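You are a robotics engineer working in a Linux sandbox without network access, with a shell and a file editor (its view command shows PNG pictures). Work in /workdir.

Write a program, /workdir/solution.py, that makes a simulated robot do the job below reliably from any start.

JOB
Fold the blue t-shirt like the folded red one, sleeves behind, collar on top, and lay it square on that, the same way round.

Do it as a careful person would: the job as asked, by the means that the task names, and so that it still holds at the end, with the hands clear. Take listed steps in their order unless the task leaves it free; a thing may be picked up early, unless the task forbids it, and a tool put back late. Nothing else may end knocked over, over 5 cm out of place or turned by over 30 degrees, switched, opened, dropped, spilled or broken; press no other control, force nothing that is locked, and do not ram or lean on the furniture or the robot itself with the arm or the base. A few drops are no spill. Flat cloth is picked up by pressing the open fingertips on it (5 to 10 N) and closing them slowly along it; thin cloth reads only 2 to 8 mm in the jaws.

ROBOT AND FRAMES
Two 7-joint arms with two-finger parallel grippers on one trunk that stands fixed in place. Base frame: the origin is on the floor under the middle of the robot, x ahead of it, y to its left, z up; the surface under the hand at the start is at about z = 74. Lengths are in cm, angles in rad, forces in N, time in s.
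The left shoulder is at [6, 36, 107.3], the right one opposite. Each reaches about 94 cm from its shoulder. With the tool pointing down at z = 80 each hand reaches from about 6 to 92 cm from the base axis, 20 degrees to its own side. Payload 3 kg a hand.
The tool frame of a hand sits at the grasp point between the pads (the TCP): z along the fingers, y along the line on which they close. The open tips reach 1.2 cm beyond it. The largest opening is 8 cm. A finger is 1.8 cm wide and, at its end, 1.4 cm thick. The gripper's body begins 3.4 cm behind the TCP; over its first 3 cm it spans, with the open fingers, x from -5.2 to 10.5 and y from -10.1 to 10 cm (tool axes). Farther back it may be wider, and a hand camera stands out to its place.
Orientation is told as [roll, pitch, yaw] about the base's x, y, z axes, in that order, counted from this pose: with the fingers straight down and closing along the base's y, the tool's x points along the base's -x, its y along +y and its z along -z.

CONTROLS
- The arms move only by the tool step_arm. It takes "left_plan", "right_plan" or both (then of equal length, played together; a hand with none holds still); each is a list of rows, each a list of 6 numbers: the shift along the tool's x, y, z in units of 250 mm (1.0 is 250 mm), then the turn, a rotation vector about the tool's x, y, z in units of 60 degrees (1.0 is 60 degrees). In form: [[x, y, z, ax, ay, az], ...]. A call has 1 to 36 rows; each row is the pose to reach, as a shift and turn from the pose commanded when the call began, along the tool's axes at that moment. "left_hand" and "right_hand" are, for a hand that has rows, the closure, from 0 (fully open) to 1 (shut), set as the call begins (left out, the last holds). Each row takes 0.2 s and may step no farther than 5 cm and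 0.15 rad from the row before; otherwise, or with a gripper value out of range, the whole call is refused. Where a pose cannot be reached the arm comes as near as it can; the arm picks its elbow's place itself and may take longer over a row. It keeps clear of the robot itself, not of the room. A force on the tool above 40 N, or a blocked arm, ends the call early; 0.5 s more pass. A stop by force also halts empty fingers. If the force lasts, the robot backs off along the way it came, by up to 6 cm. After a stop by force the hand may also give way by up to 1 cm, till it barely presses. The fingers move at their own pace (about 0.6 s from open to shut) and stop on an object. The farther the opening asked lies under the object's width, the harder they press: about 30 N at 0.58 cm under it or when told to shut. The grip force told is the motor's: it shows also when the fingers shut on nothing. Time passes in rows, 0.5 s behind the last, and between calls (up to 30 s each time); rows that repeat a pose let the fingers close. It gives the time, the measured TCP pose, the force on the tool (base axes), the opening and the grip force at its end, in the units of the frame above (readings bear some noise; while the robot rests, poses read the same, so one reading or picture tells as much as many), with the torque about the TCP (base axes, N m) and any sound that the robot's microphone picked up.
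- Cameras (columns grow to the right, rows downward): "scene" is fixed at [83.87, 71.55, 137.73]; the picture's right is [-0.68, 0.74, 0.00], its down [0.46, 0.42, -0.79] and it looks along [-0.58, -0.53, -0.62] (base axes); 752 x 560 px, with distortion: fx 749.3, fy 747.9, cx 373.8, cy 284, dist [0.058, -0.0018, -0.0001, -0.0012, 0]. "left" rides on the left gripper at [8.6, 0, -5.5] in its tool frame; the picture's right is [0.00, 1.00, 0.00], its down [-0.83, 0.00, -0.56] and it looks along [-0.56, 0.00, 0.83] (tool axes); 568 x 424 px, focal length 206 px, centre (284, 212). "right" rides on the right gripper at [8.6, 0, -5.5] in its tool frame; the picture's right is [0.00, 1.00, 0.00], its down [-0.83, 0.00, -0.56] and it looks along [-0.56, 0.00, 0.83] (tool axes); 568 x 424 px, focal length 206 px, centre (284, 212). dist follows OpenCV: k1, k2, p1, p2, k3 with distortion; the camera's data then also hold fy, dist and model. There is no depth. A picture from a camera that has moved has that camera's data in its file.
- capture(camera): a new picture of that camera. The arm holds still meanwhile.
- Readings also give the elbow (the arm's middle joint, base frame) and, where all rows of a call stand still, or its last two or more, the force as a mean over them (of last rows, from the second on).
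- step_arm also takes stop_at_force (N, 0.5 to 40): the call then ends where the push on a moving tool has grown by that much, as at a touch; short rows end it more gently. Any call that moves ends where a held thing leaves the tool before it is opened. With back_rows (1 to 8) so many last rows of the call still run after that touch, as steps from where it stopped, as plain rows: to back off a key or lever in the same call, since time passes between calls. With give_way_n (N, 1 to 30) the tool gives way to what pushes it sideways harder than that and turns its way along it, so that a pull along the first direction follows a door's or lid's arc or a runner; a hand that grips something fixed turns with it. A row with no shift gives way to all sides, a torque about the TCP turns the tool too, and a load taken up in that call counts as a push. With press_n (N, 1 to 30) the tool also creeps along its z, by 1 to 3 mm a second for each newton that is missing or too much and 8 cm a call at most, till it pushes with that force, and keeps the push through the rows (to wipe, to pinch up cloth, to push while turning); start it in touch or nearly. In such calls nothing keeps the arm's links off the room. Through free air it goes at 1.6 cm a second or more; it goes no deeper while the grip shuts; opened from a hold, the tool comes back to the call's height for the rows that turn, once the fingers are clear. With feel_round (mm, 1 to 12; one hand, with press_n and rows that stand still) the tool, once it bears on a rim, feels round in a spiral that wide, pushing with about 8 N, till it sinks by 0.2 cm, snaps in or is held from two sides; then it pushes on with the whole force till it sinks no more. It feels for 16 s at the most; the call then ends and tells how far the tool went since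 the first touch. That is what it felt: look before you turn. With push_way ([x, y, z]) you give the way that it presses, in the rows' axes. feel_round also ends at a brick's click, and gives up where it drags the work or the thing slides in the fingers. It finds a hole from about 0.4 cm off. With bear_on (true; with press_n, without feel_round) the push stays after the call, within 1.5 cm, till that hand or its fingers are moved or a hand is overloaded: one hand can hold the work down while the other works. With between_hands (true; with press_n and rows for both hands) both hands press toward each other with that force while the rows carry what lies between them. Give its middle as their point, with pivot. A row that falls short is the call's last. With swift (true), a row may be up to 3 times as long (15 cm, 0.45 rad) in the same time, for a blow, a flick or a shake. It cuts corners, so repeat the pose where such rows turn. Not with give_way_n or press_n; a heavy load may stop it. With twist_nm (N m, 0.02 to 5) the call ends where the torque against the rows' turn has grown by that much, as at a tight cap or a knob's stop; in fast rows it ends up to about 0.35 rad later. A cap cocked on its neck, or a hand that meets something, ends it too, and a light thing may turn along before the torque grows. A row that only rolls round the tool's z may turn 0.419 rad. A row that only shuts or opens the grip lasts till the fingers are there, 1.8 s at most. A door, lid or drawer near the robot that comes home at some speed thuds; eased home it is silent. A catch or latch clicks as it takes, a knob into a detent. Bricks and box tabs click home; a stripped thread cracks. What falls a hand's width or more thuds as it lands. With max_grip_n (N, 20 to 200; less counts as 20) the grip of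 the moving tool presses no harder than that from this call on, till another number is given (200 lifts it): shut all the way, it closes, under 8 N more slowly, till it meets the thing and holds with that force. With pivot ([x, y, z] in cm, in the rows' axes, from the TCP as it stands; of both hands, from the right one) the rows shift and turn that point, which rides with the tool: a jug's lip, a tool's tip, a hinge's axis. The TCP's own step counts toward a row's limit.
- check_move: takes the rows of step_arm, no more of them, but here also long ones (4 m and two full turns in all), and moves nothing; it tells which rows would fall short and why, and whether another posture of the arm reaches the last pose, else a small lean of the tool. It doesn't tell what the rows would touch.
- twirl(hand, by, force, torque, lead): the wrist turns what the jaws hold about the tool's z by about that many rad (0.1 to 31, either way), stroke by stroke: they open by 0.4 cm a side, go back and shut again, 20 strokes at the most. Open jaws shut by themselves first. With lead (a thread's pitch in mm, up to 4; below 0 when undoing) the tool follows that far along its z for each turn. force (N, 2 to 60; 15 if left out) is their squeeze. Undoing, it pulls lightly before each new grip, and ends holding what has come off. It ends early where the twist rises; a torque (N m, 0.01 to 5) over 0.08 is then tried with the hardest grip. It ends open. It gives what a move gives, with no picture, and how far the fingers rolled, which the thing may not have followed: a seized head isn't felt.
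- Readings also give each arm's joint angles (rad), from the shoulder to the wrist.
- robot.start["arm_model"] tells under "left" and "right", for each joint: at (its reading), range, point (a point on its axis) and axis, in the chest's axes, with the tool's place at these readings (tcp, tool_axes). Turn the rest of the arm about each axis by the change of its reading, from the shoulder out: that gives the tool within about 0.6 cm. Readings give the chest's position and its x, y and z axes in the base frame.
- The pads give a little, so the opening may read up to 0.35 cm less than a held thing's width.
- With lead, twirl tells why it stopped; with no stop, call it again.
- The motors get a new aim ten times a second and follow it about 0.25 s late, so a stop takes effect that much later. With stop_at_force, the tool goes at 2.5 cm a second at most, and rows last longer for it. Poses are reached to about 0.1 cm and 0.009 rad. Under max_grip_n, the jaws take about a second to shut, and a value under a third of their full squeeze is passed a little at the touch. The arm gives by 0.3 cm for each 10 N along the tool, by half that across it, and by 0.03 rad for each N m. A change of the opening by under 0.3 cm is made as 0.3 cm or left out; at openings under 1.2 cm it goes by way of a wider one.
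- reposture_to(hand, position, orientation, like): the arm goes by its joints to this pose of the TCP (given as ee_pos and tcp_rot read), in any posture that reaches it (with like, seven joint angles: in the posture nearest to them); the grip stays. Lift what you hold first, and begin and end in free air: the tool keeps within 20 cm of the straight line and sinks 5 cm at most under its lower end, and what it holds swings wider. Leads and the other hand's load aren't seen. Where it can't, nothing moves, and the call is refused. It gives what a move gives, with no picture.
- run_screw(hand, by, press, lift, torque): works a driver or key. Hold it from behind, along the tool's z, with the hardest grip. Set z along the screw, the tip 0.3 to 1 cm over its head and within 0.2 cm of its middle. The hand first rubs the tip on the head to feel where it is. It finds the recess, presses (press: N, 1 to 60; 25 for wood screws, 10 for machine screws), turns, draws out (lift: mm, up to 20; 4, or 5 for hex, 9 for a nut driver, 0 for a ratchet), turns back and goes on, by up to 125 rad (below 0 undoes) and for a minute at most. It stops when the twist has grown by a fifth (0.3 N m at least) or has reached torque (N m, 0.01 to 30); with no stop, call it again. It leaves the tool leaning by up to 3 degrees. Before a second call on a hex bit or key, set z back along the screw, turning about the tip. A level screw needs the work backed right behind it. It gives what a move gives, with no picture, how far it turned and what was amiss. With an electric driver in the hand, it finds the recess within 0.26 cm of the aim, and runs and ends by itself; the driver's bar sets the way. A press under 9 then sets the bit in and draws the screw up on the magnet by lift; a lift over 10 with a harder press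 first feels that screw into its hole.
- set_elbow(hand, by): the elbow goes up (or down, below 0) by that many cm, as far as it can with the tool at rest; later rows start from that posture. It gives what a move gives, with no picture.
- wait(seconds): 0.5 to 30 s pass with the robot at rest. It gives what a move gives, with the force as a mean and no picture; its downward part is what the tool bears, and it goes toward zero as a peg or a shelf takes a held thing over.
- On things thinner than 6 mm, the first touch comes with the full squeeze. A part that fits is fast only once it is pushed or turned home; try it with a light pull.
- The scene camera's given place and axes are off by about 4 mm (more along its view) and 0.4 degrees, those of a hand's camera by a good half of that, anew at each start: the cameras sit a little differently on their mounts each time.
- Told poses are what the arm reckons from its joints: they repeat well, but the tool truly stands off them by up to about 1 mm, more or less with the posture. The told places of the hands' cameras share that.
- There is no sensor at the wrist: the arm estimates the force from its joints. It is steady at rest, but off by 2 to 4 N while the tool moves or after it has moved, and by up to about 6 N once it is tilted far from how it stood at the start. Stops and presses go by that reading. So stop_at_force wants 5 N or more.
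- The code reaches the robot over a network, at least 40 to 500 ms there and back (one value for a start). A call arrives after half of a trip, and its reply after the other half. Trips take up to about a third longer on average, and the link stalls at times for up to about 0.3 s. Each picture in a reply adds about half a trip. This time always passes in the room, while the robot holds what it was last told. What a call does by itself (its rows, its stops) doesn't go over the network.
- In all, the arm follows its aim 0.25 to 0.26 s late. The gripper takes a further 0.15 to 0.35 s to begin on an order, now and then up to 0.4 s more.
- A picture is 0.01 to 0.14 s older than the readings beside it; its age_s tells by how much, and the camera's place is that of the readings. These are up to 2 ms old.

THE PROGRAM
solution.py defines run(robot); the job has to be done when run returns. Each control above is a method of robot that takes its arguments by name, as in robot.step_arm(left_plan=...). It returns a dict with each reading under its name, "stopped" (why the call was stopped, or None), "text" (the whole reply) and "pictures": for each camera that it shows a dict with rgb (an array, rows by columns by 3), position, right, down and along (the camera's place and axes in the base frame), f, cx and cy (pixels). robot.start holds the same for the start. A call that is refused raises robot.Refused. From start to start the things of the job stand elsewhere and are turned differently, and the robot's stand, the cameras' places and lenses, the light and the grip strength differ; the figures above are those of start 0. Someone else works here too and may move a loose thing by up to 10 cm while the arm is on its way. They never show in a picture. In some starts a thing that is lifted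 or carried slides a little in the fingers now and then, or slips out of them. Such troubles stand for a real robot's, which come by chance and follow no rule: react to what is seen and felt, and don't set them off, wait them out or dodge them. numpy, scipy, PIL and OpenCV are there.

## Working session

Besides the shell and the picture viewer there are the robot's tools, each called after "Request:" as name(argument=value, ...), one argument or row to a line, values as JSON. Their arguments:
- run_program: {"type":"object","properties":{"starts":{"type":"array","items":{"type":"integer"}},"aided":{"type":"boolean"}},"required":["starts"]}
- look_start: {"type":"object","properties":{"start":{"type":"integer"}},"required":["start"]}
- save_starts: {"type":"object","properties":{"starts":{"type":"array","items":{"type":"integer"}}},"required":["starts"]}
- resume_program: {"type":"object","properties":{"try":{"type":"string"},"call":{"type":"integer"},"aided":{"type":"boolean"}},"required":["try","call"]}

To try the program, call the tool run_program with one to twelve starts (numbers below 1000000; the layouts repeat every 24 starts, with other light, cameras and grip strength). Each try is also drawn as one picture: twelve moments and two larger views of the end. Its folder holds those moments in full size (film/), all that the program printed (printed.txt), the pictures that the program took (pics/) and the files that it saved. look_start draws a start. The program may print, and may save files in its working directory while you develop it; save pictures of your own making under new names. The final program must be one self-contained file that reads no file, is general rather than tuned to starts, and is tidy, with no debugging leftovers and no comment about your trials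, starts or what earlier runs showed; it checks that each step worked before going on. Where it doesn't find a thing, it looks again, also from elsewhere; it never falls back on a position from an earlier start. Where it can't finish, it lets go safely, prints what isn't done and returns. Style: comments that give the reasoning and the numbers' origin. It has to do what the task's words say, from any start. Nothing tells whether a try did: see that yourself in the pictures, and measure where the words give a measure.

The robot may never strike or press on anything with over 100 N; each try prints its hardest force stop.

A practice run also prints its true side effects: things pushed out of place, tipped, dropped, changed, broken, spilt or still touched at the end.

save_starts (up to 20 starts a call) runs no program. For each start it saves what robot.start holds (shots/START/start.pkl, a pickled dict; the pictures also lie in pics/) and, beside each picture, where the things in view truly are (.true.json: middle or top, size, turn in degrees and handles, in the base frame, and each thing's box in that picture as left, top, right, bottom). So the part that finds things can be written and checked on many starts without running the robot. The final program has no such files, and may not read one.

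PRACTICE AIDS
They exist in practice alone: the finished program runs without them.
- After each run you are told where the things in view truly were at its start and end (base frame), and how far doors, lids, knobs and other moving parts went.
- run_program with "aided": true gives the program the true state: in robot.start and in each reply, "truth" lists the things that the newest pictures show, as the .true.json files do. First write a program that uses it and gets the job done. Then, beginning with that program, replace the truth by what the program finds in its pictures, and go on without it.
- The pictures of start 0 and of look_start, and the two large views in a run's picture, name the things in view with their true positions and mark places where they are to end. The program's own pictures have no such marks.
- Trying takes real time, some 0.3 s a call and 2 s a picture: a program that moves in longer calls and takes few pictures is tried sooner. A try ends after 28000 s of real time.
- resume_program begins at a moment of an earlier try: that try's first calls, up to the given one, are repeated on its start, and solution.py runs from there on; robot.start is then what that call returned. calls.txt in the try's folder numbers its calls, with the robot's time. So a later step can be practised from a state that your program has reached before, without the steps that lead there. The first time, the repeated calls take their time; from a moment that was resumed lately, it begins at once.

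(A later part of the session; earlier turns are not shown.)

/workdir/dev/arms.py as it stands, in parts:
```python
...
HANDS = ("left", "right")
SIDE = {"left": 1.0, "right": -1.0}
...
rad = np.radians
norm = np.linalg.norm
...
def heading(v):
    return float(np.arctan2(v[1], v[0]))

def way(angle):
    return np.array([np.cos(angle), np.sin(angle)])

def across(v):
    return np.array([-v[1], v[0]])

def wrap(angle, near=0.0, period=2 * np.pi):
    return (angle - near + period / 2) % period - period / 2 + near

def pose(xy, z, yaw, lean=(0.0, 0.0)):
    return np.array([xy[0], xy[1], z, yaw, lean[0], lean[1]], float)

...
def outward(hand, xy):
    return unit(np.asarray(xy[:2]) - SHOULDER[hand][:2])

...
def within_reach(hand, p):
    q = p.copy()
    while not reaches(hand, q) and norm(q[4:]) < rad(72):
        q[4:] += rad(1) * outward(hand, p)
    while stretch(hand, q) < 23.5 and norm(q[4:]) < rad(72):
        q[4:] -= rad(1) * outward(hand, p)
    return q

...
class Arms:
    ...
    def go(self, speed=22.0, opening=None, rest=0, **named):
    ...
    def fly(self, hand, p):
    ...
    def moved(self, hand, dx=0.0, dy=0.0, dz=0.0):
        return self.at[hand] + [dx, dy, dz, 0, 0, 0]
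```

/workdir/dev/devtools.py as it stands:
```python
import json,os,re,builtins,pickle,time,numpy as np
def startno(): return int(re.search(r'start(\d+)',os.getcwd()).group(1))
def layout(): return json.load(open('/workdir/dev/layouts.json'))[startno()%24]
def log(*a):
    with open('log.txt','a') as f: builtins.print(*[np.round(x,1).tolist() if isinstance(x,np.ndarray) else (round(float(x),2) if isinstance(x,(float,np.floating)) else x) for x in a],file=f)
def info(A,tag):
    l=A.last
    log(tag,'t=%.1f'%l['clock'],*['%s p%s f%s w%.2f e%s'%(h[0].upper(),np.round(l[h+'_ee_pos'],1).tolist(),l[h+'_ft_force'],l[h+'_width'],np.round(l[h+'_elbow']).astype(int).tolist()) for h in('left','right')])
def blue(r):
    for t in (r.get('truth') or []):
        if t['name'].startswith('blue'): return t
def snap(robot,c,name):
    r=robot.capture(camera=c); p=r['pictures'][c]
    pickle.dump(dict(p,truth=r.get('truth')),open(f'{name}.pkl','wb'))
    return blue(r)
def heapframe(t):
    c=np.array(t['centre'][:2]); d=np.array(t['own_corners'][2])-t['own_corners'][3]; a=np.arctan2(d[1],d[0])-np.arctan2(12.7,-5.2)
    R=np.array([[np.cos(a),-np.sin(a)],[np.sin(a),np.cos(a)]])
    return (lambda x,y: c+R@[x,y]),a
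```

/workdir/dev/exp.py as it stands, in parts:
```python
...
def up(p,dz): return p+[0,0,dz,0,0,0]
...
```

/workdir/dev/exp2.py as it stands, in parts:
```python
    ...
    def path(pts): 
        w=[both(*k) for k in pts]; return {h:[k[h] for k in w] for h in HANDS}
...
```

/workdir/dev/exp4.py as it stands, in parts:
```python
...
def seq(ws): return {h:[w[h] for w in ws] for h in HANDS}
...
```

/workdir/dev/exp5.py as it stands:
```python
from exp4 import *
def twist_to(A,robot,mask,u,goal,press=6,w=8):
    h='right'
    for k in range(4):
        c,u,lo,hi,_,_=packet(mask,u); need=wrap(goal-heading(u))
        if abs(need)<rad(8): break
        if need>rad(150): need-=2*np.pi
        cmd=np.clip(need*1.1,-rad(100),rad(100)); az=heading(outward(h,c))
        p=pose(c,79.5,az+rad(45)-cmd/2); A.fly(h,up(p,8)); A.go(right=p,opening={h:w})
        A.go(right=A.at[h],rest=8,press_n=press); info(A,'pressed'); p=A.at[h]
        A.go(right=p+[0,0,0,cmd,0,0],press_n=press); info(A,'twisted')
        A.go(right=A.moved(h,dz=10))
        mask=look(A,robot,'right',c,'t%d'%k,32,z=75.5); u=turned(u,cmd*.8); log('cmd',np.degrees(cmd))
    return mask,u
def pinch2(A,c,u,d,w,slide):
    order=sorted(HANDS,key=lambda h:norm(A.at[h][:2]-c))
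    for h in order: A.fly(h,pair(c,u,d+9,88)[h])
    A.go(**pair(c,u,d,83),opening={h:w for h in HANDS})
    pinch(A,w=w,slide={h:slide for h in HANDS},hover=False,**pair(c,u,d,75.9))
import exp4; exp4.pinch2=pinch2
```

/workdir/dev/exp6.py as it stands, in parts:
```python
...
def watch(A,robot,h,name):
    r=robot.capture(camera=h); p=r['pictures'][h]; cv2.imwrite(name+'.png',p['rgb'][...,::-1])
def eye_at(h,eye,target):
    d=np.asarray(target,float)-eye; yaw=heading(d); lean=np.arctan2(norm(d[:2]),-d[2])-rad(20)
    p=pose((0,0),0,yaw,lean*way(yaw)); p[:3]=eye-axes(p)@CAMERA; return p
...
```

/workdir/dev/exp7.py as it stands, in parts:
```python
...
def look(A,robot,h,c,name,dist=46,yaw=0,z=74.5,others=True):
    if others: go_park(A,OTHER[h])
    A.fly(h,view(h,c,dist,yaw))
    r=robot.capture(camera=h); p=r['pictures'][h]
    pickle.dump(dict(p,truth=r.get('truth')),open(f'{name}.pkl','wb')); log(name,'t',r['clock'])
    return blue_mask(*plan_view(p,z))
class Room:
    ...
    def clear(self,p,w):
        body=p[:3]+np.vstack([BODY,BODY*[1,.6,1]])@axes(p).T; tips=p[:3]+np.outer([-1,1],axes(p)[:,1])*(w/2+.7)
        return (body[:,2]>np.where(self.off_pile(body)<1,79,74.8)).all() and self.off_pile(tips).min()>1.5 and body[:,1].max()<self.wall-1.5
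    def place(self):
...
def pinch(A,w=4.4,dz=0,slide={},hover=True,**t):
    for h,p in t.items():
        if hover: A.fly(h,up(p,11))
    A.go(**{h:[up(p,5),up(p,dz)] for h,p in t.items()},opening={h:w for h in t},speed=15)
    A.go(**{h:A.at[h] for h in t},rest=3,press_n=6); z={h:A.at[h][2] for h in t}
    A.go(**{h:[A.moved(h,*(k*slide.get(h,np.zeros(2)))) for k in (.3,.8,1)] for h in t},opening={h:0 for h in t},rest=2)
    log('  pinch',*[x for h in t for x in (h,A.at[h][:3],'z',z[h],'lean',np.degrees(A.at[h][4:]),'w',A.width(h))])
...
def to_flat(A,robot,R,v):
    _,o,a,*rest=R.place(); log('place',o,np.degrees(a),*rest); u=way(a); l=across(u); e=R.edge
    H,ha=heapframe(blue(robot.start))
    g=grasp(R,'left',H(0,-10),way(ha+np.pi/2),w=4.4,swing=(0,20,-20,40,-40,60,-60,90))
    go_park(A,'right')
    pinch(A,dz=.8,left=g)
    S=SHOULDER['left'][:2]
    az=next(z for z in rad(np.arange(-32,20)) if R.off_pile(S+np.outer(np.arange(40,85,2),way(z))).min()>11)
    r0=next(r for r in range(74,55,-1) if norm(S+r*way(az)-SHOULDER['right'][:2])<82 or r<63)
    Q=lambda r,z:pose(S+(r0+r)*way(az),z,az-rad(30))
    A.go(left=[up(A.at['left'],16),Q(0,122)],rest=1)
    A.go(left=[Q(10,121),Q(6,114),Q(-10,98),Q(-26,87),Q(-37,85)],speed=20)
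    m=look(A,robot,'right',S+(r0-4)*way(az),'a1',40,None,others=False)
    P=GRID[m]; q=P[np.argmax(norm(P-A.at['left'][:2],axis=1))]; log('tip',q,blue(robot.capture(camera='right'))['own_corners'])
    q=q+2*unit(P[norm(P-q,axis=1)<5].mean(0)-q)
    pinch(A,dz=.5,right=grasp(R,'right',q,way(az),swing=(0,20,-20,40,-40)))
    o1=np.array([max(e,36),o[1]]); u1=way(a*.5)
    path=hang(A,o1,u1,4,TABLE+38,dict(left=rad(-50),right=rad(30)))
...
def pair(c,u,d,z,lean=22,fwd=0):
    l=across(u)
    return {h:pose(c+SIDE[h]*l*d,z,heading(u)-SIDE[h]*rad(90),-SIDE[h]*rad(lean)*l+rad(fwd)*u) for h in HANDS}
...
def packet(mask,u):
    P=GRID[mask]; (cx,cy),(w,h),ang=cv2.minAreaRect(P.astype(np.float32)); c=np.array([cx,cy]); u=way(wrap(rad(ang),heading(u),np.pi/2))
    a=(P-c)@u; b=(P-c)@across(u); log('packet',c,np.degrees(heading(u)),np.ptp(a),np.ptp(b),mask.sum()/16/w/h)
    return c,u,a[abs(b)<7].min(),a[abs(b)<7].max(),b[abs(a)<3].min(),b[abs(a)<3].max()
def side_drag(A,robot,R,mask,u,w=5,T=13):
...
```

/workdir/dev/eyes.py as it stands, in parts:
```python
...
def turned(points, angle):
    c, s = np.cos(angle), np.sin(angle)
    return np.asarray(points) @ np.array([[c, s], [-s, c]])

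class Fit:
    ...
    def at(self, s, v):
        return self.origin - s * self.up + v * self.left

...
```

Request:
run_program(
  starts=[1,2,3,5,8,10,11,12,13,23,0,21],
  aided=true,
)

```text
start 1: the program ran to its end; ended at 23 s after 9 calls; force stops 0; side effects: wash tee is still touched; picture: runs/017_start1/film.png
truly, at the start (base frame, cm): blue t-shirt middle [60.5, 14.6, 76.8], its own corners (two of the hem, then the upper outer ends) [[57.2, 10.6, 74.2], [57.8, 16.8, 74.2], [53.6, 17.8, 75.0], [63.6, 8.4, 74.1]], the middle of its top edge [65.8, 17.9, 75.5], 20% lying open; folded red t-shirt middle [63.4, -27.6, 77.1], turned -103.0 degrees; folded cream t-shirt middle [64.3, -27.7, 75.0], turned -105.0 degrees
truly, at the end (base frame, cm): blue t-shirt middle [53.6, 8.2, 77.0], its own corners (two of the hem, then the upper outer ends) [[52.6, 3.6, 74.2], [72.9, 5.2, 74.5], [73.5, -0.3, 74.8], [36.6, 17.3, 79.3]], the middle of its top edge [48.8, 1.5, 74.8], 34% lying open; folded red t-shirt middle [63.4, -27.6, 77.1], turned -103.0 degrees; folded cream t-shirt middle [64.3, -27.7, 75.0], turned -105.0 degrees

start 2: the program ran to its end; ended at 22 s after 9 calls; force stops 0; side effects: wash tee is still touched; picture: runs/017_start2/film.png
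truly, at the start (base frame, cm): blue t-shirt middle [61.5, 13.4, 76.8], its own corners (two of the hem, then the upper outer ends) [[56.7, 11.5, 74.2], [60.1, 16.6, 74.2], [56.8, 19.5, 75.0], [61.3, 6.5, 74.1]], the middle of its top edge [67.7, 13.9, 75.5], 20% lying open; folded red t-shirt middle [65.1, -17.5, 77.1], turned -119.0 degrees; folded cream t-shirt middle [66.0, -17.2, 75.0], turned -122.0 degrees
truly, at the end (base frame, cm): blue t-shirt middle [51.6, 15.6, 77.2], its own corners (two of the hem, then the upper outer ends) [[55.3, 9.9, 78.6], [56.8, 9.6, 74.2], [69.2, 17.8, 74.6], [36.1, 19.8, 84.0]], the middle of its top edge [55.1, 16.5, 75.9], 28% lying open; folded red t-shirt middle [65.1, -17.5, 77.1], turned -119.0 degrees; folded cream t-shirt middle [66.0, -17.2, 75.0], turned -122.0 degrees

start 3: the program ran to its end; ended at 23 s after 9 calls; force stops 0; side effects: wash tee is still touched; picture: runs/017_start3/film.png
truly, at the start (base frame, cm): blue t-shirt middle [63.0, 0.7, 76.8], its own corners (two of the hem, then the upper outer ends) [[60.0, -3.5, 74.2], [60.0, 2.7, 74.2], [55.8, 3.4, 75.0], [66.5, -5.2, 74.1]], the middle of its top edge [67.9, 4.5, 75.5], 21% lying open; folded red t-shirt middle [58.6, -35.4, 77.1], turned -109.0 degrees; folded cream t-shirt middle [59.5, -35.1, 75.0], turned -112.0 degrees
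truly, at the end (base frame, cm): blue t-shirt middle [53.5, 8.2, 76.8], its own corners (two of the hem, then the upper outer ends) [[52.7, 5.5, 74.5], [72.2, 4.4, 74.7], [70.3, -4.8, 74.9], [36.5, 17.3, 80.0]], the middle of its top edge [50.2, 3.0, 75.4], 38% lying open

start 5: the program ran to its end; ended at 22 s after 9 calls; force stops 0; side effects: wash tee is still touched; picture: runs/017_start5/film.png
truly, at the start (base frame, cm): blue t-shirt middle [69.5, 9.6, 76.8], its own corners (two of the hem, then the upper outer ends) [[65.8, 6.0, 74.2], [67.0, 12.0, 74.2], [62.9, 13.4, 75.0], [72.0, 3.1, 74.1]], the middle of its top edge [75.0, 12.4, 75.5], 20% lying open; folded red t-shirt middle [73.7, -31.2, 77.1], turned -88.0 degrees; folded cream t-shirt middle [74.7, -30.7, 75.0], turned -90.0 degrees
truly, at the end (base frame, cm): blue t-shirt middle [53.4, 8.0, 76.8], its own corners (two of the hem, then the upper outer ends) [[52.2, 4.2, 74.4], [72.5, 3.3, 74.3], [72.2, -2.5, 75.0], [36.5, 16.5, 80.4]], the middle of its top edge [48.4, 0.5, 74.2], 36% lying open; folded red t-shirt middle [73.7, -31.2, 77.1], turned -88.0 degrees; folded cream t-shirt middle [74.7, -30.7, 75.0], turned -90.0 degrees

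start 8: the program ran to its end; ended at 23 s after 9 calls; force stops 0; side effects: wash tee is still touched; picture: runs/017_start8/film.png
truly, at the start (base frame, cm): blue t-shirt middle [68.9, 18.3, 76.8], its own corners (two of the hem, then the upper outer ends) [[65.6, 14.3, 74.2], [66.2, 20.5, 74.2], [62.0, 21.5, 75.0], [72.0, 12.1, 74.1]], the middle of its top edge [74.2, 21.7, 75.5], 20% lying open; folded red t-shirt middle [63.1, -24.1, 77.1], turned -75.0 degrees; folded cream t-shirt middle [64.1, -22.9, 75.0], turned -77.0 degrees
truly, at the end (base frame, cm): blue t-shirt middle [55.4, 12.2, 76.5], its own corners (two of the hem, then the upper outer ends) [[54.0, 8.8, 74.5], [75.8, 9.3, 75.0], [74.4, 1.7, 75.0], [37.9, 20.4, 79.1]], the middle of its top edge [49.0, 3.6, 74.2], 42% lying open; folded red t-shirt middle [63.1, -24.1, 77.1], turned -75.0 degrees; folded cream t-shirt middle [64.1, -22.9, 75.0], turned -77.0 degrees

start 10: the program ran to its end; ended at 25 s after 9 calls; force stops 0; side effects: wash tee is still touched; picture: runs/017_start10/film.png
truly, at the start (base frame, cm): blue t-shirt middle [66.2, 1.9, 76.8], its own corners (two of the hem, then the upper outer ends) [[61.7, -0.5, 74.2], [64.5, 5.0, 74.2], [61.0, 7.5, 75.0], [66.7, -5.0, 74.1]], the middle of its top edge [72.4, 3.0, 75.5], 20% lying open; folded red t-shirt middle [53.5, -25.6, 77.1], turned -63.0 degrees; folded cream t-shirt middle [54.2, -25.1, 75.0], turned -65.0 degrees
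truly, at the end (base frame, cm): blue t-shirt middle [50.4, 9.6, 76.4], its own corners (two of the hem, then the upper outer ends) [[53.7, 1.8, 75.4], [67.7, -1.5, 74.6], [67.4, 1.4, 75.1], [36.6, 16.9, 82.7]], the middle of its top edge [52.6, 20.1, 74.2], 40% lying open; folded red t-shirt middle [53.5, -25.6, 77.1], turned -63.0 degrees; folded cream t-shirt middle [54.2, -25.1, 75.0], turned -65.0 degrees

start 11: the program ran to its end; ended at 22 s after 9 calls; force stops 0; side effects: wash tee is still touched; picture: runs/017_start11/film.png
truly, at the start (base frame, cm): blue t-shirt middle [64.8, 3.3, 76.8], its own corners (two of the hem, then the upper outer ends) [[62.5, -1.3, 74.2], [61.6, 4.8, 74.2], [57.3, 4.8, 75.0], [69.2, -2.0, 74.1]], the middle of its top edge [69.1, 7.8, 75.5], 20% lying open; folded red t-shirt middle [64.7, -31.8, 77.1], turned -116.0 degrees; folded cream t-shirt middle [65.6, -31.4, 75.0], turned -119.0 degrees
truly, at the end (base frame, cm): blue t-shirt middle [53.7, 8.0, 76.7], its own corners (two of the hem, then the upper outer ends) [[51.9, 6.2, 74.9], [74.1, 3.7, 74.7], [71.4, -3.9, 74.8], [36.0, 17.5, 78.9]], the middle of its top edge [49.9, 2.5, 74.1], 40% lying open; folded red t-shirt middle [64.7, -31.8, 77.1], turned -116.0 degrees; folded cream t-shirt middle [65.6, -31.4, 75.0], turned -119.0 degrees

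start 12: the program ran to its end; ended at 27 s after 9 calls; force stops 0; side effects: wash tee is still touched; picture: runs/017_start12/film.png
truly, at the start (base frame, cm): blue t-shirt middle [66.1, -3.4, 76.8], its own corners (two of the hem, then the upper outer ends) [[61.9, -6.3, 74.2], [64.1, -0.5, 74.2], [60.3, 1.6, 75.0], [67.4, -10.1, 74.1]], the middle of its top edge [72.1, -1.5, 75.5], 20% lying open; folded red t-shirt middle [74.7, -28.1, 77.1], turned -113.0 degrees; folded cream t-shirt middle [75.6, -27.7, 75.0], turned -115.0 degrees
truly, at the end (base frame, cm): blue t-shirt middle [50.8, 12.5, 76.4], its own corners (two of the hem, then the upper outer ends) [[54.7, 10.0, 75.0], [64.6, -1.7, 74.2], [66.2, 5.9, 74.1], [35.2, 15.6, 82.2]], the middle of its top edge [52.6, 11.7, 75.8], 39% lying open; folded red t-shirt middle [74.7, -28.1, 77.1], turned -113.0 degrees; folded cream t-shirt middle [75.6, -27.7, 75.0], turned -115.0 degrees

start 13: the program ran to its end; ended at 24 s after 9 calls; force stops 0; side effects: wash tee is still touched; picture: runs/017_start13/film.png
truly, at the start (base frame, cm): blue t-shirt middle [68.0, 6.3, 76.8], its own corners (two of the hem, then the upper outer ends) [[64.7, 2.4, 74.2], [65.3, 8.5, 74.2], [61.1, 9.5, 75.0], [71.0, 0.1, 74.1]], the middle of its top edge [73.3, 9.6, 75.5], 20% lying open; folded red t-shirt middle [57.7, -33.5, 77.1], turned -59.0 degrees; folded cream t-shirt middle [58.3, -33.0, 75.0], turned -62.0 degrees
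truly, at the end (base frame, cm): blue t-shirt middle [53.3, 7.6, 76.8], its own corners (two of the hem, then the upper outer ends) [[51.5, 4.2, 74.2], [71.8, 0.1, 74.3], [70.5, -4.6, 74.9], [36.3, 17.0, 78.9]], the middle of its top edge [49.2, 1.5, 74.2], 37% lying open; folded red t-shirt middle [57.7, -33.5, 77.1], turned -59.0 degrees

start 23: the program ran to its end; ended at 22 s after 9 calls; force stops 0; side effects: wash tee is still touched; picture: runs/017_start23/film.png
truly, at the start (base frame, cm): blue t-shirt middle [72.4, 11.4, 76.8], its own corners (two of the hem, then the upper outer ends) [[67.6, 9.7, 74.2], [71.1, 14.7, 74.2], [67.9, 17.7, 75.0], [72.0, 4.6, 74.1]], the middle of its top edge [78.6, 11.7, 75.5], 20% lying open; folded red t-shirt middle [78.7, -26.4, 77.1], turned -87.0 degrees; folded cream t-shirt middle [79.8, -25.8, 75.0], turned -89.0 degrees
truly, at the end (base frame, cm): blue t-shirt middle [54.4, 10.8, 76.6], its own corners (two of the hem, then the upper outer ends) [[52.2, 10.5, 74.2], [72.0, 3.8, 75.2], [73.7, 1.2, 74.7], [37.1, 19.2, 80.4]], the middle of its top edge [48.0, 2.6, 74.2], 41% lying open; folded red t-shirt middle [78.7, -26.4, 77.1], turned -87.0 degrees; folded cream t-shirt middle [79.8, -25.8, 75.0], turned -89.0 degrees

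start 0: the program ran to its end; ended at 24 s after 9 calls; force stops 0; side effects: wash tee is still touched; picture: runs/017_start0/film.png
truly, at the start (base frame, cm): blue t-shirt middle [57.7, 33.6, 76.8], its own corners (two of the hem, then the upper outer ends) [[53.0, 31.4, 74.2], [56.1, 36.7, 74.2], [52.7, 39.4, 75.0], [57.9, 26.7, 74.1]], the middle of its top edge [63.9, 34.5, 75.5], 20% lying open; folded red t-shirt middle [63.0, -2.3, 77.1], turned -63.0 degrees; folded cream t-shirt middle [63.7, -1.9, 75.0], turned -65.0 degrees
truly, at the end (base frame, cm): blue t-shirt middle [48.0, 29.8, 76.7], its own corners (two of the hem, then the upper outer ends) [[46.8, 26.1, 74.2], [67.5, 33.7, 74.8], [69.1, 26.1, 75.2], [28.6, 32.1, 79.1]], the middle of its top edge [46.5, 20.9, 74.2], 40% lying open; folded red t-shirt middle [63.0, -2.3, 77.1], turned -63.0 degrees; folded cream t-shirt middle [63.7, -1.9, 75.0], turned -65.0 degrees

start 21: the program ran to its end; ended at 27 s after 9 calls; force stops 0; side effects: wash tee is still touched; picture: runs/017_start21/film.png
truly, at the start (base frame, cm): blue t-shirt middle [64.7, 4.1, 76.8], its own corners (two of the hem, then the upper outer ends) [[60.4, 1.3, 74.2], [62.8, 7.0, 74.2], [59.1, 9.3, 75.0], [65.8, -2.7, 74.1]], the middle of its top edge [70.8, 5.7, 75.5], 20% lying open; folded red t-shirt middle [69.5, -20.1, 77.1], turned -110.0 degrees; folded cream t-shirt middle [70.4, -19.9, 75.0], turned -112.0 degrees
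truly, at the end (base frame, cm): blue t-shirt middle [52.5, 15.7, 76.9], its own corners (two of the hem, then the upper outer ends) [[57.3, 12.0, 76.4], [61.3, 5.6, 74.1], [69.3, 11.8, 74.3], [37.7, 16.9, 83.2]], the middle of its top edge [53.4, 13.3, 77.9], 32% lying open; folded red t-shirt middle [69.5, -20.1, 77.1], turned -110.0 degrees; folded cream t-shirt middle [70.4, -19.9, 75.0], turned -112.0 degrees
```

```bash
cd /workdir; grep -H STOP runs/017_*/log.txt | cut -c1-330; python3 dev/sheet.py 017 a1,a2,a3,b2l,c1,d2 "cols=12,S=2.6,half=28,z=75.5"
```

```text
runs/017_start0/log.txt:STOP KeyError('clock') ['         ~^^^^^^^^^', '    m=to_flat(A,robot,R,v)', "    m=look(A,robot,'right',S+(r0-4)*way(az),'a1',40,None,others=False)", "    pickle.dump(dict(p,truth=r.get('truth')),open(f'{name}.pkl','wb')); log(name,'t',r['clock'])", "KeyError: 'clock'"]
runs/017_start1/log.txt:STOP KeyError('clock') ['         ~^^^^^^^^^', '    m=to_flat(A,robot,R,v)', "    m=look(A,robot,'right',S+(r0-4)*way(az),'a1',40,None,others=False)", "    pickle.dump(dict(p,truth=r.get('truth')),open(f'{name}.pkl','wb')); log(name,'t',r['clock'])", "KeyError: 'clock'"]
runs/017_start10/log.txt:STOP KeyError('clock') ['         ~^^^^^^^^^', '    m=to_flat(A,robot,R,v)', "    m=look(A,robot,'right',S+(r0-4)*way(az),'a1',40,None,others=False)", "    pickle.dump(dict(p,truth=r.get('truth')),open(f'{name}.pkl','wb')); log(name,'t',r['clock'])", "KeyError: 'clock'"]
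runs/017_start11/log.txt:STOP KeyError('clock') ['         ~^^^^^^^^^', '    m=to_flat(A,robot,R,v)', "    m=look(A,robot,'right',S+(r0-4)*way(az),'a1',40,None,others=False)", "    pickle.dump(dict(p,truth=r.get('truth')),open(f'{name}.pkl','wb')); log(name,'t',r['clock'])", "KeyError: 'clock'"]
runs/017_start12/log.txt:STOP KeyError('clock') ['         ~^^^^^^^^^', '    m=to_flat(A,robot,R,v)', "    m=look(A,robot,'right',S+(r0-4)*way(az),'a1',40,None,others=False)", "    pickle.dump(dict(p,truth=r.get('truth')),open(f'{name}.pkl','wb')); log(name,'t',r['clock'])", "KeyError: 'clock'"]
runs/017_start13/log.txt:STOP KeyError('clock') ['         ~^^^^^^^^^', '    m=to_flat(A,robot,R,v)', "    m=look(A,robot,'right',S+(r0-4)*way(az),'a1',40,None,others=False)", "    pickle.dump(dict(p,truth=r.get('truth')),open(f'{name}.pkl','wb')); log(name,'t',r['clock'])", "KeyError: 'clock'"]
runs/017_start2/log.txt:STOP KeyError('clock') ['         ~^^^^^^^^^', '    m=to_flat(A,robot,R,v)', "    m=look(A,robot,'right',S+(r0-4)*way(az),'a1',40,None,others=False)", "    pickle.dump(dict(p,truth=r.get('truth')),open(f'{name}.pkl','wb')); log(name,'t',r['clock'])", "KeyError: 'clock'"]
runs/017_start21/log.txt:STOP KeyError('clock') ['         ~^^^^^^^^^', '    m=to_flat(A,robot,R,v)', "    m=look(A,robot,'right',S+(r0-4)*way(az),'a1',40,None,others=False)", "    pickle.dump(dict(p,truth=r.get('truth')),open(f'{name}.pkl','wb')); log(name,'t',r['clock'])", "KeyError: 'clock'"]
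runs/017_start23/log.txt:STOP KeyError('clock') ['         ~^^^^^^^^^', '    m=to_flat(A,robot,R,v)', "    m=look(A,robot,'right',S+(r0-4)*way(az),'a1',40,None,others=False)", "    pickle.dump(dict(p,truth=r.get('truth')),open(f'{name}.pkl','wb')); log(name,'t',r['clock'])", "KeyError: 'clock'"]
runs/017_start3/log.txt:STOP KeyError('clock') ['         ~^^^^^^^^^', '    m=to_flat(A,robot,R,v)', "    m=look(A,robot,'right',S+(r0-4)*way(az),'a1',40,None,others=False)", "    pickle.dump(dict(p,truth=r.get('truth')),open(f'{name}.pkl','wb')); log(name,'t',r['clock'])", "KeyError: 'clock'"]
runs/017_start5/log.txt:STOP KeyError('clock') ['         ~^^^^^^^^^', '    m=to_flat(A,robot,R,v)', "    m=look(A,robot,'right',S+(r0-4)*way(az),'a1',40,None,others=False)", "    pickle.dump(dict(p,truth=r.get('truth')),open(f'{name}.pkl','wb')); log(name,'t',r['clock'])", "KeyError: 'clock'"]
runs/017_start8/log.txt:STOP KeyError('clock') ['         ~^^^^^^^^^', '    m=to_flat(A,robot,R,v)', "    m=look(A,robot,'right',S+(r0-4)*way(az),'a1',40,None,others=False)", "    pickle.dump(dict(p,truth=r.get('truth')),open(f'{name}.pkl','wb')); log(name,'t',r['clock'])", "KeyError: 'clock'"]
```

View /tmp/a.png

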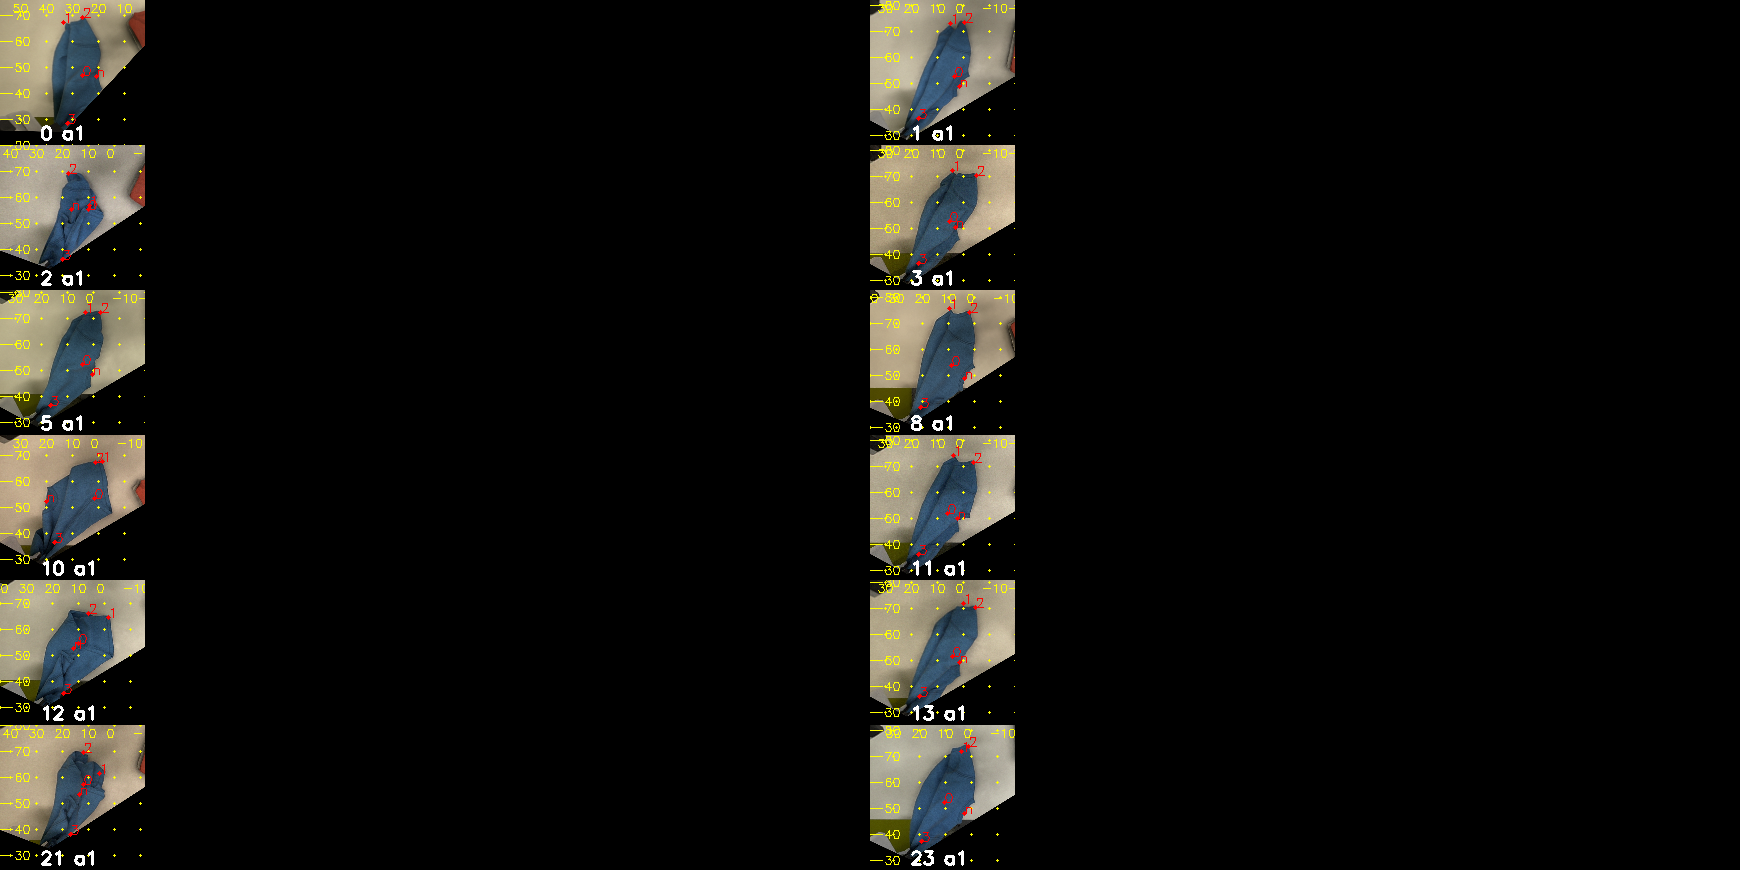

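```bash
cd /workdir; cat dev/fake.py; cat runs/017_start12/log.txt runs/017_start2/log.txt runs/017_start10/log.txt| cut -c1-200 | grep -v STOP
```

```text
# A kinematic stand-in that only checks the rows' limits and logs the path.
import numpy as np,pickle,json,sys,os
from scipy.spatial.transform import Rotation as Rot
DOWN=np.diag([-1.,1,-1])
class Fake:
    class Refused(Exception): pass
    def __init__(s,n,truths):
        s.start=pickle.load(open(f'/workdir/shots/{n}/start.pkl','rb')); s.start['truth']=json.load(open(f'/workdir/shots/{n}/pics/000_left.true.json'))['things']
        s.st={k:v for k,v in s.start.items()}; s.truths=truths
    def step_arm(s,**k):
        n=0
        for h in('left','right'):
            if h+'_plan' in k:
                rows=np.array(k[h+'_plan']); n=len(rows); assert 1<=n<=36
                m=3 if k.get('swift') else 1; prev=np.zeros(6)
                for r in rows:
                    assert np.linalg.norm(r[:3]-prev[:3])*25<=5*m+1e-6
                    assert (Rot.from_rotvec(prev[3:]*np.pi/3).inv()*Rot.from_rotvec(r[3:]*np.pi/3)).magnitude()<=.15*m+1e-6
                    prev=r
                if 'stop_at_force' in k: prev=prev*.2
                R=Rot.from_euler('xyz',s.st[h+'_tcp_rot']).as_matrix()@DOWN
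                s.st[h+'_ee_pos']=(np.array(s.st[h+'_ee_pos'])+R@prev[:3]*25).tolist()
                s.st[h+'_tcp_rot']=Rot.from_matrix(R@Rot.from_rotvec(prev[3:]*np.pi/3).as_matrix()@DOWN).as_euler('xyz').tolist()
            if h+'_hand' in k: s.st[h+'_width']=max(.4,8*(1-k[h+'_hand']))
        s.st['clock']+=.2*n+.7; s.st['stopped']='as was asked' if 'stop_at_force' in k else None
        return dict(s.st)
    def capture(s,camera):
        return dict(s.st,truth=[dict(s.truths.pop(0) if len(s.truths)>1 else s.truths[0],name='blue')])
place [43, 20] -12.0 81.85 12.58 2.24
  pinch left [67.7, -13.3, 76.1] z 76.07 lean [0.6, -2.8] w 0.53
at stop t=26.8 L p[38.1, 17.5, 85.0] f[0.4, -1.9, -0.4] w0.53 e[13, 32, 139] R p[66.3, 0.9, 106.8] f[-3.0, 0.3, 1.8] w8.01 e[27, -23, 128]
place [37, 27] -16.0 76.76 6.8 5.88
  pinch left [61.0, 3.4, 75.8] z 75.8 lean [-0.1, 0.1] w 0.49
at stop t=21.6 L p[39.1, 19.8, 84.9] f[-0.8, 0.8, 0.4] w0.47 e[13, 33, 139] R p[66.7, 4.0, 106.6] f[0.6, -0.2, -0.4] w8.00 e[27, -22, 128]
place [40, 24] -16.0 77.97 12.62 3.88
  pinch left [66.5, -8.1, 75.7] z 75.71 lean [-0.2, -0.0] w 0.61
at stop t=25.3 L p[37.4, 16.4, 85.0] f[0.2, -0.9, 0.1] w0.58 e[12, 32, 139] R p[66.1, -0.6, 106.7] f[-0.5, 0.5, -0.1] w8.00 e[27, -24, 129]
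```

```bash
cd /workdir; python3 - <<'E'
s=open('dev/exp7.py').read()
s=s.replace("log(name,'t',r['clock'])","log(name,'t',A.last['clock'])")
s=s.replace("Q=lambda r,z:pose(S+(r0+r)*way(az),z,az-rad(30))","Q=lambda r,z:pose(S+(r0+r)*way(az),z,g[3]+az+rad(30)-ha)")
s=s.replace("<1,79,74.8)","<1,78.5,74.8)")
open('dev/exp7.py','w').write(s)
E
```

```text
(no output)
```

Request:
run_program(
  starts=[5,1],
  aided=true,
)

```text
start 5: the program ran to its end; ended at 180 s after 87 calls; force stops 0; side effects: none; picture: runs/018_start5/film.png
truly, at the start (base frame, cm): blue t-shirt middle [69.5, 9.6, 76.8], its own corners (two of the hem, then the upper outer ends) [[65.8, 6.0, 74.2], [67.0, 12.0, 74.2], [62.9, 13.4, 75.0], [72.0, 3.1, 74.1]], the middle of its top edge [75.0, 12.4, 75.5], 20% lying open; folded red t-shirt middle [73.7, -31.2, 77.1], turned -88.0 degrees; folded cream t-shirt middle [74.7, -30.7, 75.0], turned -90.0 degrees
truly, at the end (base frame, cm): blue t-shirt middle [72.7, -28.7, 78.9], its own corners (two of the hem, then the upper outer ends) [[81.9, -23.7, 79.2], [79.1, -34.6, 78.5], [66.8, -40.4, 78.2], [71.9, -25.4, 78.9]], the middle of its top edge [79.7, -28.6, 81.7], 27% lying open; folded red t-shirt middle [73.7, -32.7, 77.1], turned -90.0 degrees; folded cream t-shirt middle [74.7, -31.3, 75.0], turned -91.0 degrees

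start 1: the program ran to its end; ended at 178 s after 87 calls; force stops 0; side effects: none; picture: runs/018_start1/film.png
truly, at the start (base frame, cm): blue t-shirt middle [60.5, 14.6, 76.8], its own corners (two of the hem, then the upper outer ends) [[57.2, 10.6, 74.2], [57.8, 16.8, 74.2], [53.6, 17.8, 75.0], [63.6, 8.4, 74.1]], the middle of its top edge [65.8, 17.9, 75.5], 20% lying open; folded red t-shirt middle [63.4, -27.6, 77.1], turned -103.0 degrees; folded cream t-shirt middle [64.3, -27.7, 75.0], turned -105.0 degrees
truly, at the end (base frame, cm): blue t-shirt middle [62.6, -23.2, 78.2], its own corners (two of the hem, then the upper outer ends) [[76.9, -16.3, 77.1], [67.7, -36.1, 78.3], [61.4, -37.5, 80.4], [58.2, -17.5, 78.4]], the middle of its top edge [71.9, -16.7, 77.4], 35% lying open; folded red t-shirt middle [63.4, -27.6, 77.1], turned -103.0 degrees; folded cream t-shirt middle [64.3, -27.7, 75.0], turned -105.0 degrees
```

```bash
cd /workdir; cut -c1-250 runs/018_start5/log.txt; grep STOP runs/018_start1/log.txt | cut -c1-330; python3 dev/sheet.py 018 a1,a2,a3,b2r,b2l,c1,d2 "cols=7,S=4,half=28,z=75.5"
```

```text
place [43, 24] -16.0 80.87 18.17 1.88
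  pinch left [72.8, 0.2, 76.1] z 76.13 lean [-0.2, 0.2] w 0.61
a1 t 21.7
tip [70.5, 3.5] [[47.4, 6.2, 74.3], [65.6, 1.2, 74.2], [70.0, 5.4, 74.6], [38.2, 14.6, 81.3]]
  pinch right [68.7, 4.1, 75.8] z 75.81 lean [-0.0, 0.2] w 0.49
span 36.05 0.54 0.48
a2 t 46.5
  pinch left [54.4, 40.1, 75.5] z 75.46 lean [0.1, -0.1] w 0.24 right [47.4, 14.0, 75.6] z 75.55 lean [0.2, 0.3] w 0.24
span 30.55 0.24 0.24
a3 t 73.8
fit [45.2, 21.7] 161.93 63
  pinch right [75.0, 1.1, 75.5] z 75.51 lean [1.1, 0.8] w 0.31
folded t=87.0 L p[42.0, 36.0, 106.0] f[-0.8, -1.0, -0.4] w4.03 e[-4, 36, 138] R p[76.0, 3.6, 76.6] f[0.5, 1.2, -0.9] w0.31 e[33, -18, 110]
b1r t 91.2
fit [45.8, 20.8] 164.47 65
  pinch right [55.7, 4.1, 75.6] z 75.63 lean [0.1, 0.6] w 0.36
folded t=99.7 L p[42.0, 36.0, 106.0] f[0.0, -1.4, -0.5] w4.03 e[-4, 36, 138] R p[55.9, 12.2, 76.5] f[1.6, -1.0, 0.0] w0.36 e[26, -11, 114]
b2r t 103.7
fit [46.0, 20.9] 164.69 52
  pinch left [83.2, 23.5, 75.5] z 75.54 lean [1.2, -0.3] w 0.27
folded t=116.8 L p[81.6, 17.1, 76.6] f[-0.7, 0.2, 1.1] w0.27 e[37, 26, 111] R p[42.0, -36.0, 106.0] f[0.7, 0.7, 0.1] w3.76 e[-4, -36, 138]
b1l t 120.7
fit [46.2, 21.5] 163.31 34
  pinch left [64.1, 32.2, 75.6] z 75.65 lean [0.4, -0.1] w 0.32
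folded t=129.7 L p[58.8, 21.5, 76.8] f[-2.7, 1.1, 0.7] w0.31 e[26, 22, 129] R p[42.0, -36.0, 106.0] f[-0.1, -0.1, 0.6] w3.76 e[-4, -36, 138]
b2l t 134.8
strip [65.6, 14.5] -21.49 -21.29 -20.01 19.09 -12.56 11.17
  pinch left [52.8, 26.2, 75.7] z 75.72 lean [-4.3, -21.7] w 0.31 right [48.2, 14.7, 75.8] z 75.76 lean [11.7, 18.9] w 0.82
c1 t 162.3
packet [63.9, 13.7] -24.94 19.16 23.72 0.88
  pinch right [60.4, 7.4, 75.9] z 75.94 lean [4.3, 8.7] w 1.31
d2 t 180.3
```

View /tmp/a.png

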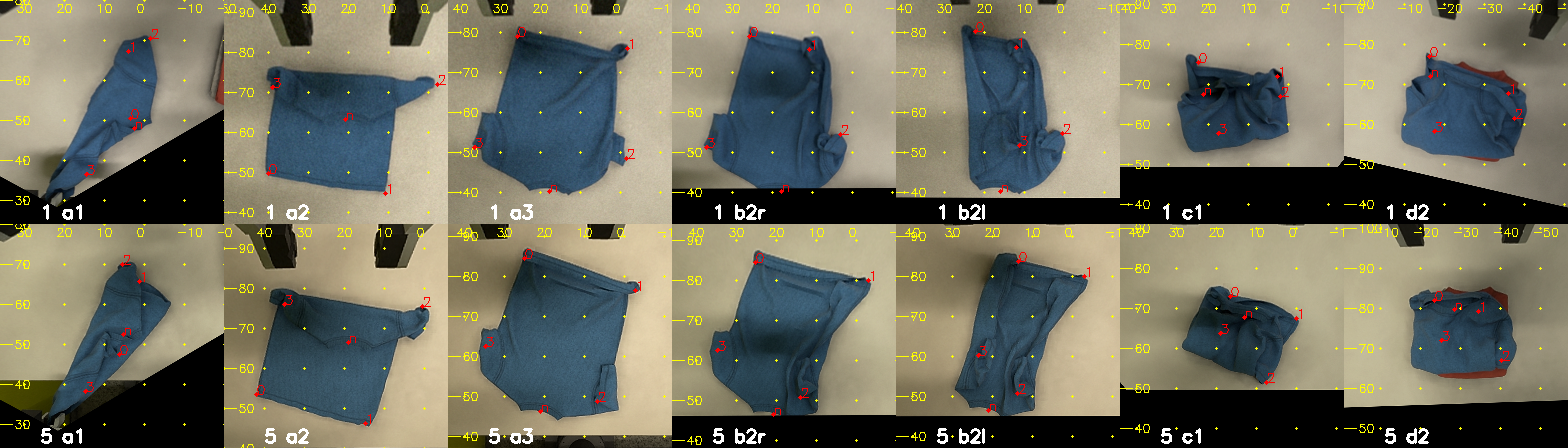

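```bash
cd /workdir; cat > dev/exp8.py <<'E'
from exp7 import *
def twist_to(A,robot,R,mask,u,goal,press=6,w=8):
    h='right'
    for k in range(3):
        c,u,lo,hi,_,_=packet(mask,u); need=wrap(goal-heading(u))
        if abs(need)<rad(20): break
        if need>rad(150): need-=2*np.pi
        cmd=np.clip(need*1.1,-rad(200),rad(200)); az=heading(outward(h,c))
        p=pose(c,79.5,az+rad(45)-cmd/2); A.fly(h,up(p,8)); A.go(right=[p,up(p,-2.6)],opening={h:w},speed=10)
        A.go(right=A.at[h],rest=4,press_n=press); p=A.at[h]; log('pressed',p[2])
        A.go(right=p+[*np.clip([R.edge+19,c[1]]-c,-6,6),0,cmd,0,0],press_n=press); c=A.at[h][:2]; log('twisted',A.at[h][2])
        A.go(right=A.moved(h,dz=10))
        mask=look(A,robot,'right',c,'t%d'%k,32,z=75.5); u=turned(u,cmd*.9); log('cmd',np.degrees(cmd))
    return mask,u
def turn_over(A,robot,R,mask,u,w=5,d=6.3):
    pu=way(R.yaw); pl=across(pu)
    c,u,lo,hi,rt,lt=packet(mask,u); f=-u; l=across(f); c=c+across(u)*(rt+lt)/2; m=c+u*(lo+w/2-.7)
    for h in sorted(HANDS,key=lambda h:norm(A.at[h][:2]-m)): A.fly(h,pair(m,f,d+9,88)[h])
    A.go(**pair(m,f,d,83,fwd=-8),opening={h:w for h in HANDS})
    pinch(A,w=w,slide={h:u*(w/2-.2) for h in HANDS},hover=False,**pair(m,f,d,76.4,fwd=-8)); o=c+u*(lo+w-.9)
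    A.go(**seq([pair(o+u*a,f,d+.3,z) for a,z in ((1,82),(4,90),(7,97),(7,100))]),speed=16)
    pc=R.pile+31*pl; pc[0]=np.clip(pc[0],R.edge+17,66)
    Q=lambda a,z,fwd=0:pair(pc+pu*a,pu,d+.3,74+z,fwd=fwd)
    A.go(**seq([Q(12,25),Q(10.5,21),Q(6,18),Q(0,14,5),Q(-5,8.5,12),Q(-8,4.5,16),Q(-9.5,3,18)]),speed=14,rest=1); l=pl; back=-pu*1.5
    A.go(**{h:[A.at[h],A.at[h],A.moved(h,*(.5*back)),A.moved(h,*(back+SIDE[h]*l),2.5),A.moved(h,*(back+SIDE[h]*l*3),7),A.moved(h,*(back+SIDE[h]*l*9),11)] for h in HANDS},opening={h:w for h in HANDS})
    return look(A,robot,'right',pc,'d1',32,z=75.5),pu
E
cat > solution.py <<'E'
import sys; sys.path.insert(0,'/workdir/dev')
from exp8 import *
@guard
def run(A,robot):
    R=Room()
    m=look(A,robot,'right',(66,8),'c1',32,z=75.5)
    m,u=twist_to(A,robot,R,m,np.array([1.,0]),np.pi)
    m,u=turn_over(A,robot,R,m,u)
    side_drag(A,robot,R,m,u)
E
```

```text
(no output)
```

Request:
resume_program(
  try="011_start5",
  call=82,
  aided=true,
)

```text
start 5: the program ran to its end; ended at 236 s after 29 calls; force stops 0; side effects: none; picture: runs/019_start5/film.png
truly, at the start (base frame, cm): blue t-shirt middle [69.5, 9.6, 76.8], its own corners (two of the hem, then the upper outer ends) [[65.8, 6.0, 74.2], [67.0, 12.0, 74.2], [62.9, 13.4, 75.0], [72.0, 3.1, 74.1]], the middle of its top edge [75.0, 12.4, 75.5], 20% lying open; folded red t-shirt middle [73.7, -31.2, 77.1], turned -88.0 degrees; folded cream t-shirt middle [74.7, -30.7, 75.0], turned -90.0 degrees
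truly, at the end (base frame, cm): blue t-shirt middle [72.4, -28.8, 78.9], its own corners (two of the hem, then the upper outer ends) [[79.1, -20.8, 75.8], [75.8, -39.2, 79.3], [76.5, -34.2, 78.9], [76.3, -22.1, 78.5]], the middle of its top edge [85.4, -28.1, 77.9], 29% lying open; folded red t-shirt middle [73.6, -33.8, 77.1], turned -86.0 degrees; folded cream t-shirt middle [74.9, -31.6, 75.0], turned -89.0 degrees
```

```bash
cd /workdir; cut -c1-250 runs/019_start5/log.txt; python3 dev/sheet.py 019 t0,t1,d1,d2 "cols=4,S=9,half=18,z=76.5"
```

```text
c1 t 172.6
packet [65.6, 7.9] 0.0 22.25 18.75 0.9
pressed 76.57
twisted 76.35
t0 t 189.9
cmd -198.0
packet [59.5, 7.5] 169.38 23.11 18.29 0.91
packet [59.5, 7.5] 169.38 23.11 18.29 0.91
  pinch left [67.9, 11.9, 76.0] z 75.97 lean [-11.6, -20.0] w 0.85 right [65.6, -0.1, 76.0] z 76.01 lean [-3.7, 23.0] w 0.71
d1 t 220.1
packet [65.7, 0.3] 1.51 23.91 18.59 0.91
  pinch right [65.3, -4.9, 75.9] z 75.92 lean [-0.4, 9.9] w 0.66
d2 t 236.2
```

View /tmp/a.png

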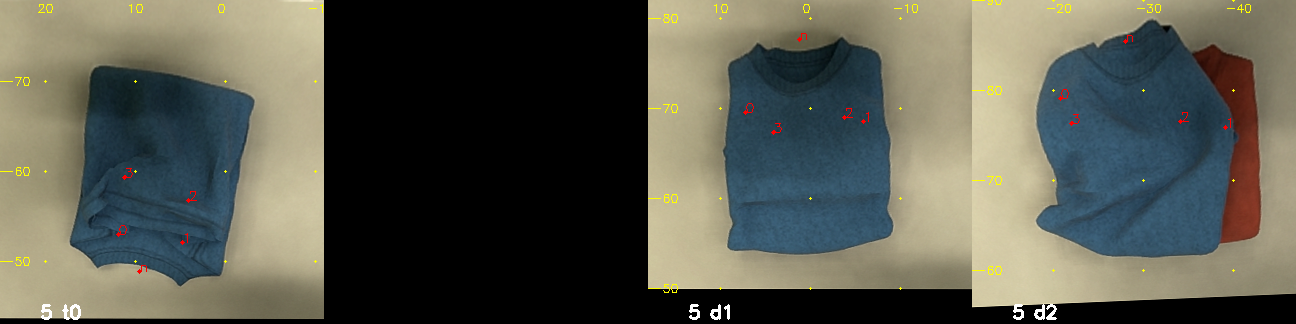

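```bash
cd /workdir; cat >> dev/exp8.py <<'E'
def can(w,most=52):
    return all(norm(within_reach(h,p)[4:])<rad(most) for h,p in w.items())
def lay_on(A,robot,R,mask,u,w=4.6,d=6.6,short=0):
    pu=way(R.yaw); pl=across(pu)
    c,u,lo,hi,rt,lt=packet(mask,u); f=-u; l=across(f); c=c+across(u)*(rt+lt)/2; m=c+u*(lo+w/2-.7)
    for h in sorted(HANDS,key=lambda h:norm(A.at[h][:2]-m)): A.fly(h,pair(m,f,d+9,88)[h])
    A.go(**pair(m,f,d,83,fwd=-8),opening={h:w for h in HANDS})
    pinch(A,w=w,slide={h:u*(w/2-.2) for h in HANDS},hover=False,**pair(m,f,d,76.4,fwd=-8)); o=c+u*(lo+w-.9)
    A.go(**seq([pair(o+u*a,f,d+.3,z) for a,z in ((1,82),(4,90),(7,97),(7,102))]),speed=16)
    Q=lambda a,z,fwd=0:pair(R.pile+pu*a,pu,d+.3,78.2+z,fwd=fwd)
    def lim(a,z,fwd):
        while not can(Q(a,z,fwd)): a-=.25
        return a
    top=lim(10,20,35)-short; pts=[(top,25,35),(top,20,35),(top-2.5,17,35),(min(2.5,top-1.5),12,33),(-2,8,28),(-5.5,5,22),(-8,3,18)]
    pts=[(lim(*k),*k[1:]) for k in pts]; log(pts)
    A.go(**Q(*pts[0]),speed=16,rest=2); info(A,'over')
    A.go(**seq([Q(*k) for k in pts[1:]]),speed=12,rest=1); info(A,'laid'); l=pl; back=-pu*1.5
    A.go(**{h:[A.at[h],A.at[h],A.moved(h,*(.5*back)),A.moved(h,*(back+SIDE[h]*l),2.5),A.moved(h,*(back+SIDE[h]*l*3),7),A.moved(h,*(back+SIDE[h]*l*9),11)] for h in HANDS},opening={h:w for h in HANDS})
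    m=look(A,robot,'right',R.pile,'d1',32,z=79.5,yaw=R.yaw); packet(m,pu)
    A.fly('right',eye_at('right',np.array([*(R.pile-22*pu-14*pl),92]),[*R.pile,78])); watch(A,robot,'right','w0')
    return m,pu
from exp6 import eye_at,watch
E
sed -i 's/    m,u=turn_over.*/    lay_on(A,robot,R,m,u)/; /side_drag/d' solution.py
```

```text
(no output)
```

Request:
resume_program(
  try="011_start5",
  call=82,
  aided=true,
)

```text
start 5: the program ran to its end; ended at 232 s after 24 calls; force stops 0; side effects: none; picture: runs/020_start5/film.png
truly, at the start (base frame, cm): blue t-shirt middle [69.5, 9.6, 76.8], its own corners (two of the hem, then the upper outer ends) [[65.8, 6.0, 74.2], [67.0, 12.0, 74.2], [62.9, 13.4, 75.0], [72.0, 3.1, 74.1]], the middle of its top edge [75.0, 12.4, 75.5], 20% lying open; folded red t-shirt middle [73.7, -31.2, 77.1], turned -88.0 degrees; folded cream t-shirt middle [74.7, -30.7, 75.0], turned -90.0 degrees
truly, at the end (base frame, cm): blue t-shirt middle [70.1, -30.5, 80.0], its own corners (two of the hem, then the upper outer ends) [[73.9, -22.5, 78.7], [72.5, -37.0, 79.1], [73.3, -34.0, 78.7], [72.1, -27.0, 78.6]], the middle of its top edge [78.8, -29.7, 78.3], 23% lying open; folded red t-shirt middle [73.7, -31.2, 77.1], turned -88.0 degrees; folded cream t-shirt middle [74.7, -30.7, 75.0], turned -90.0 degrees
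```

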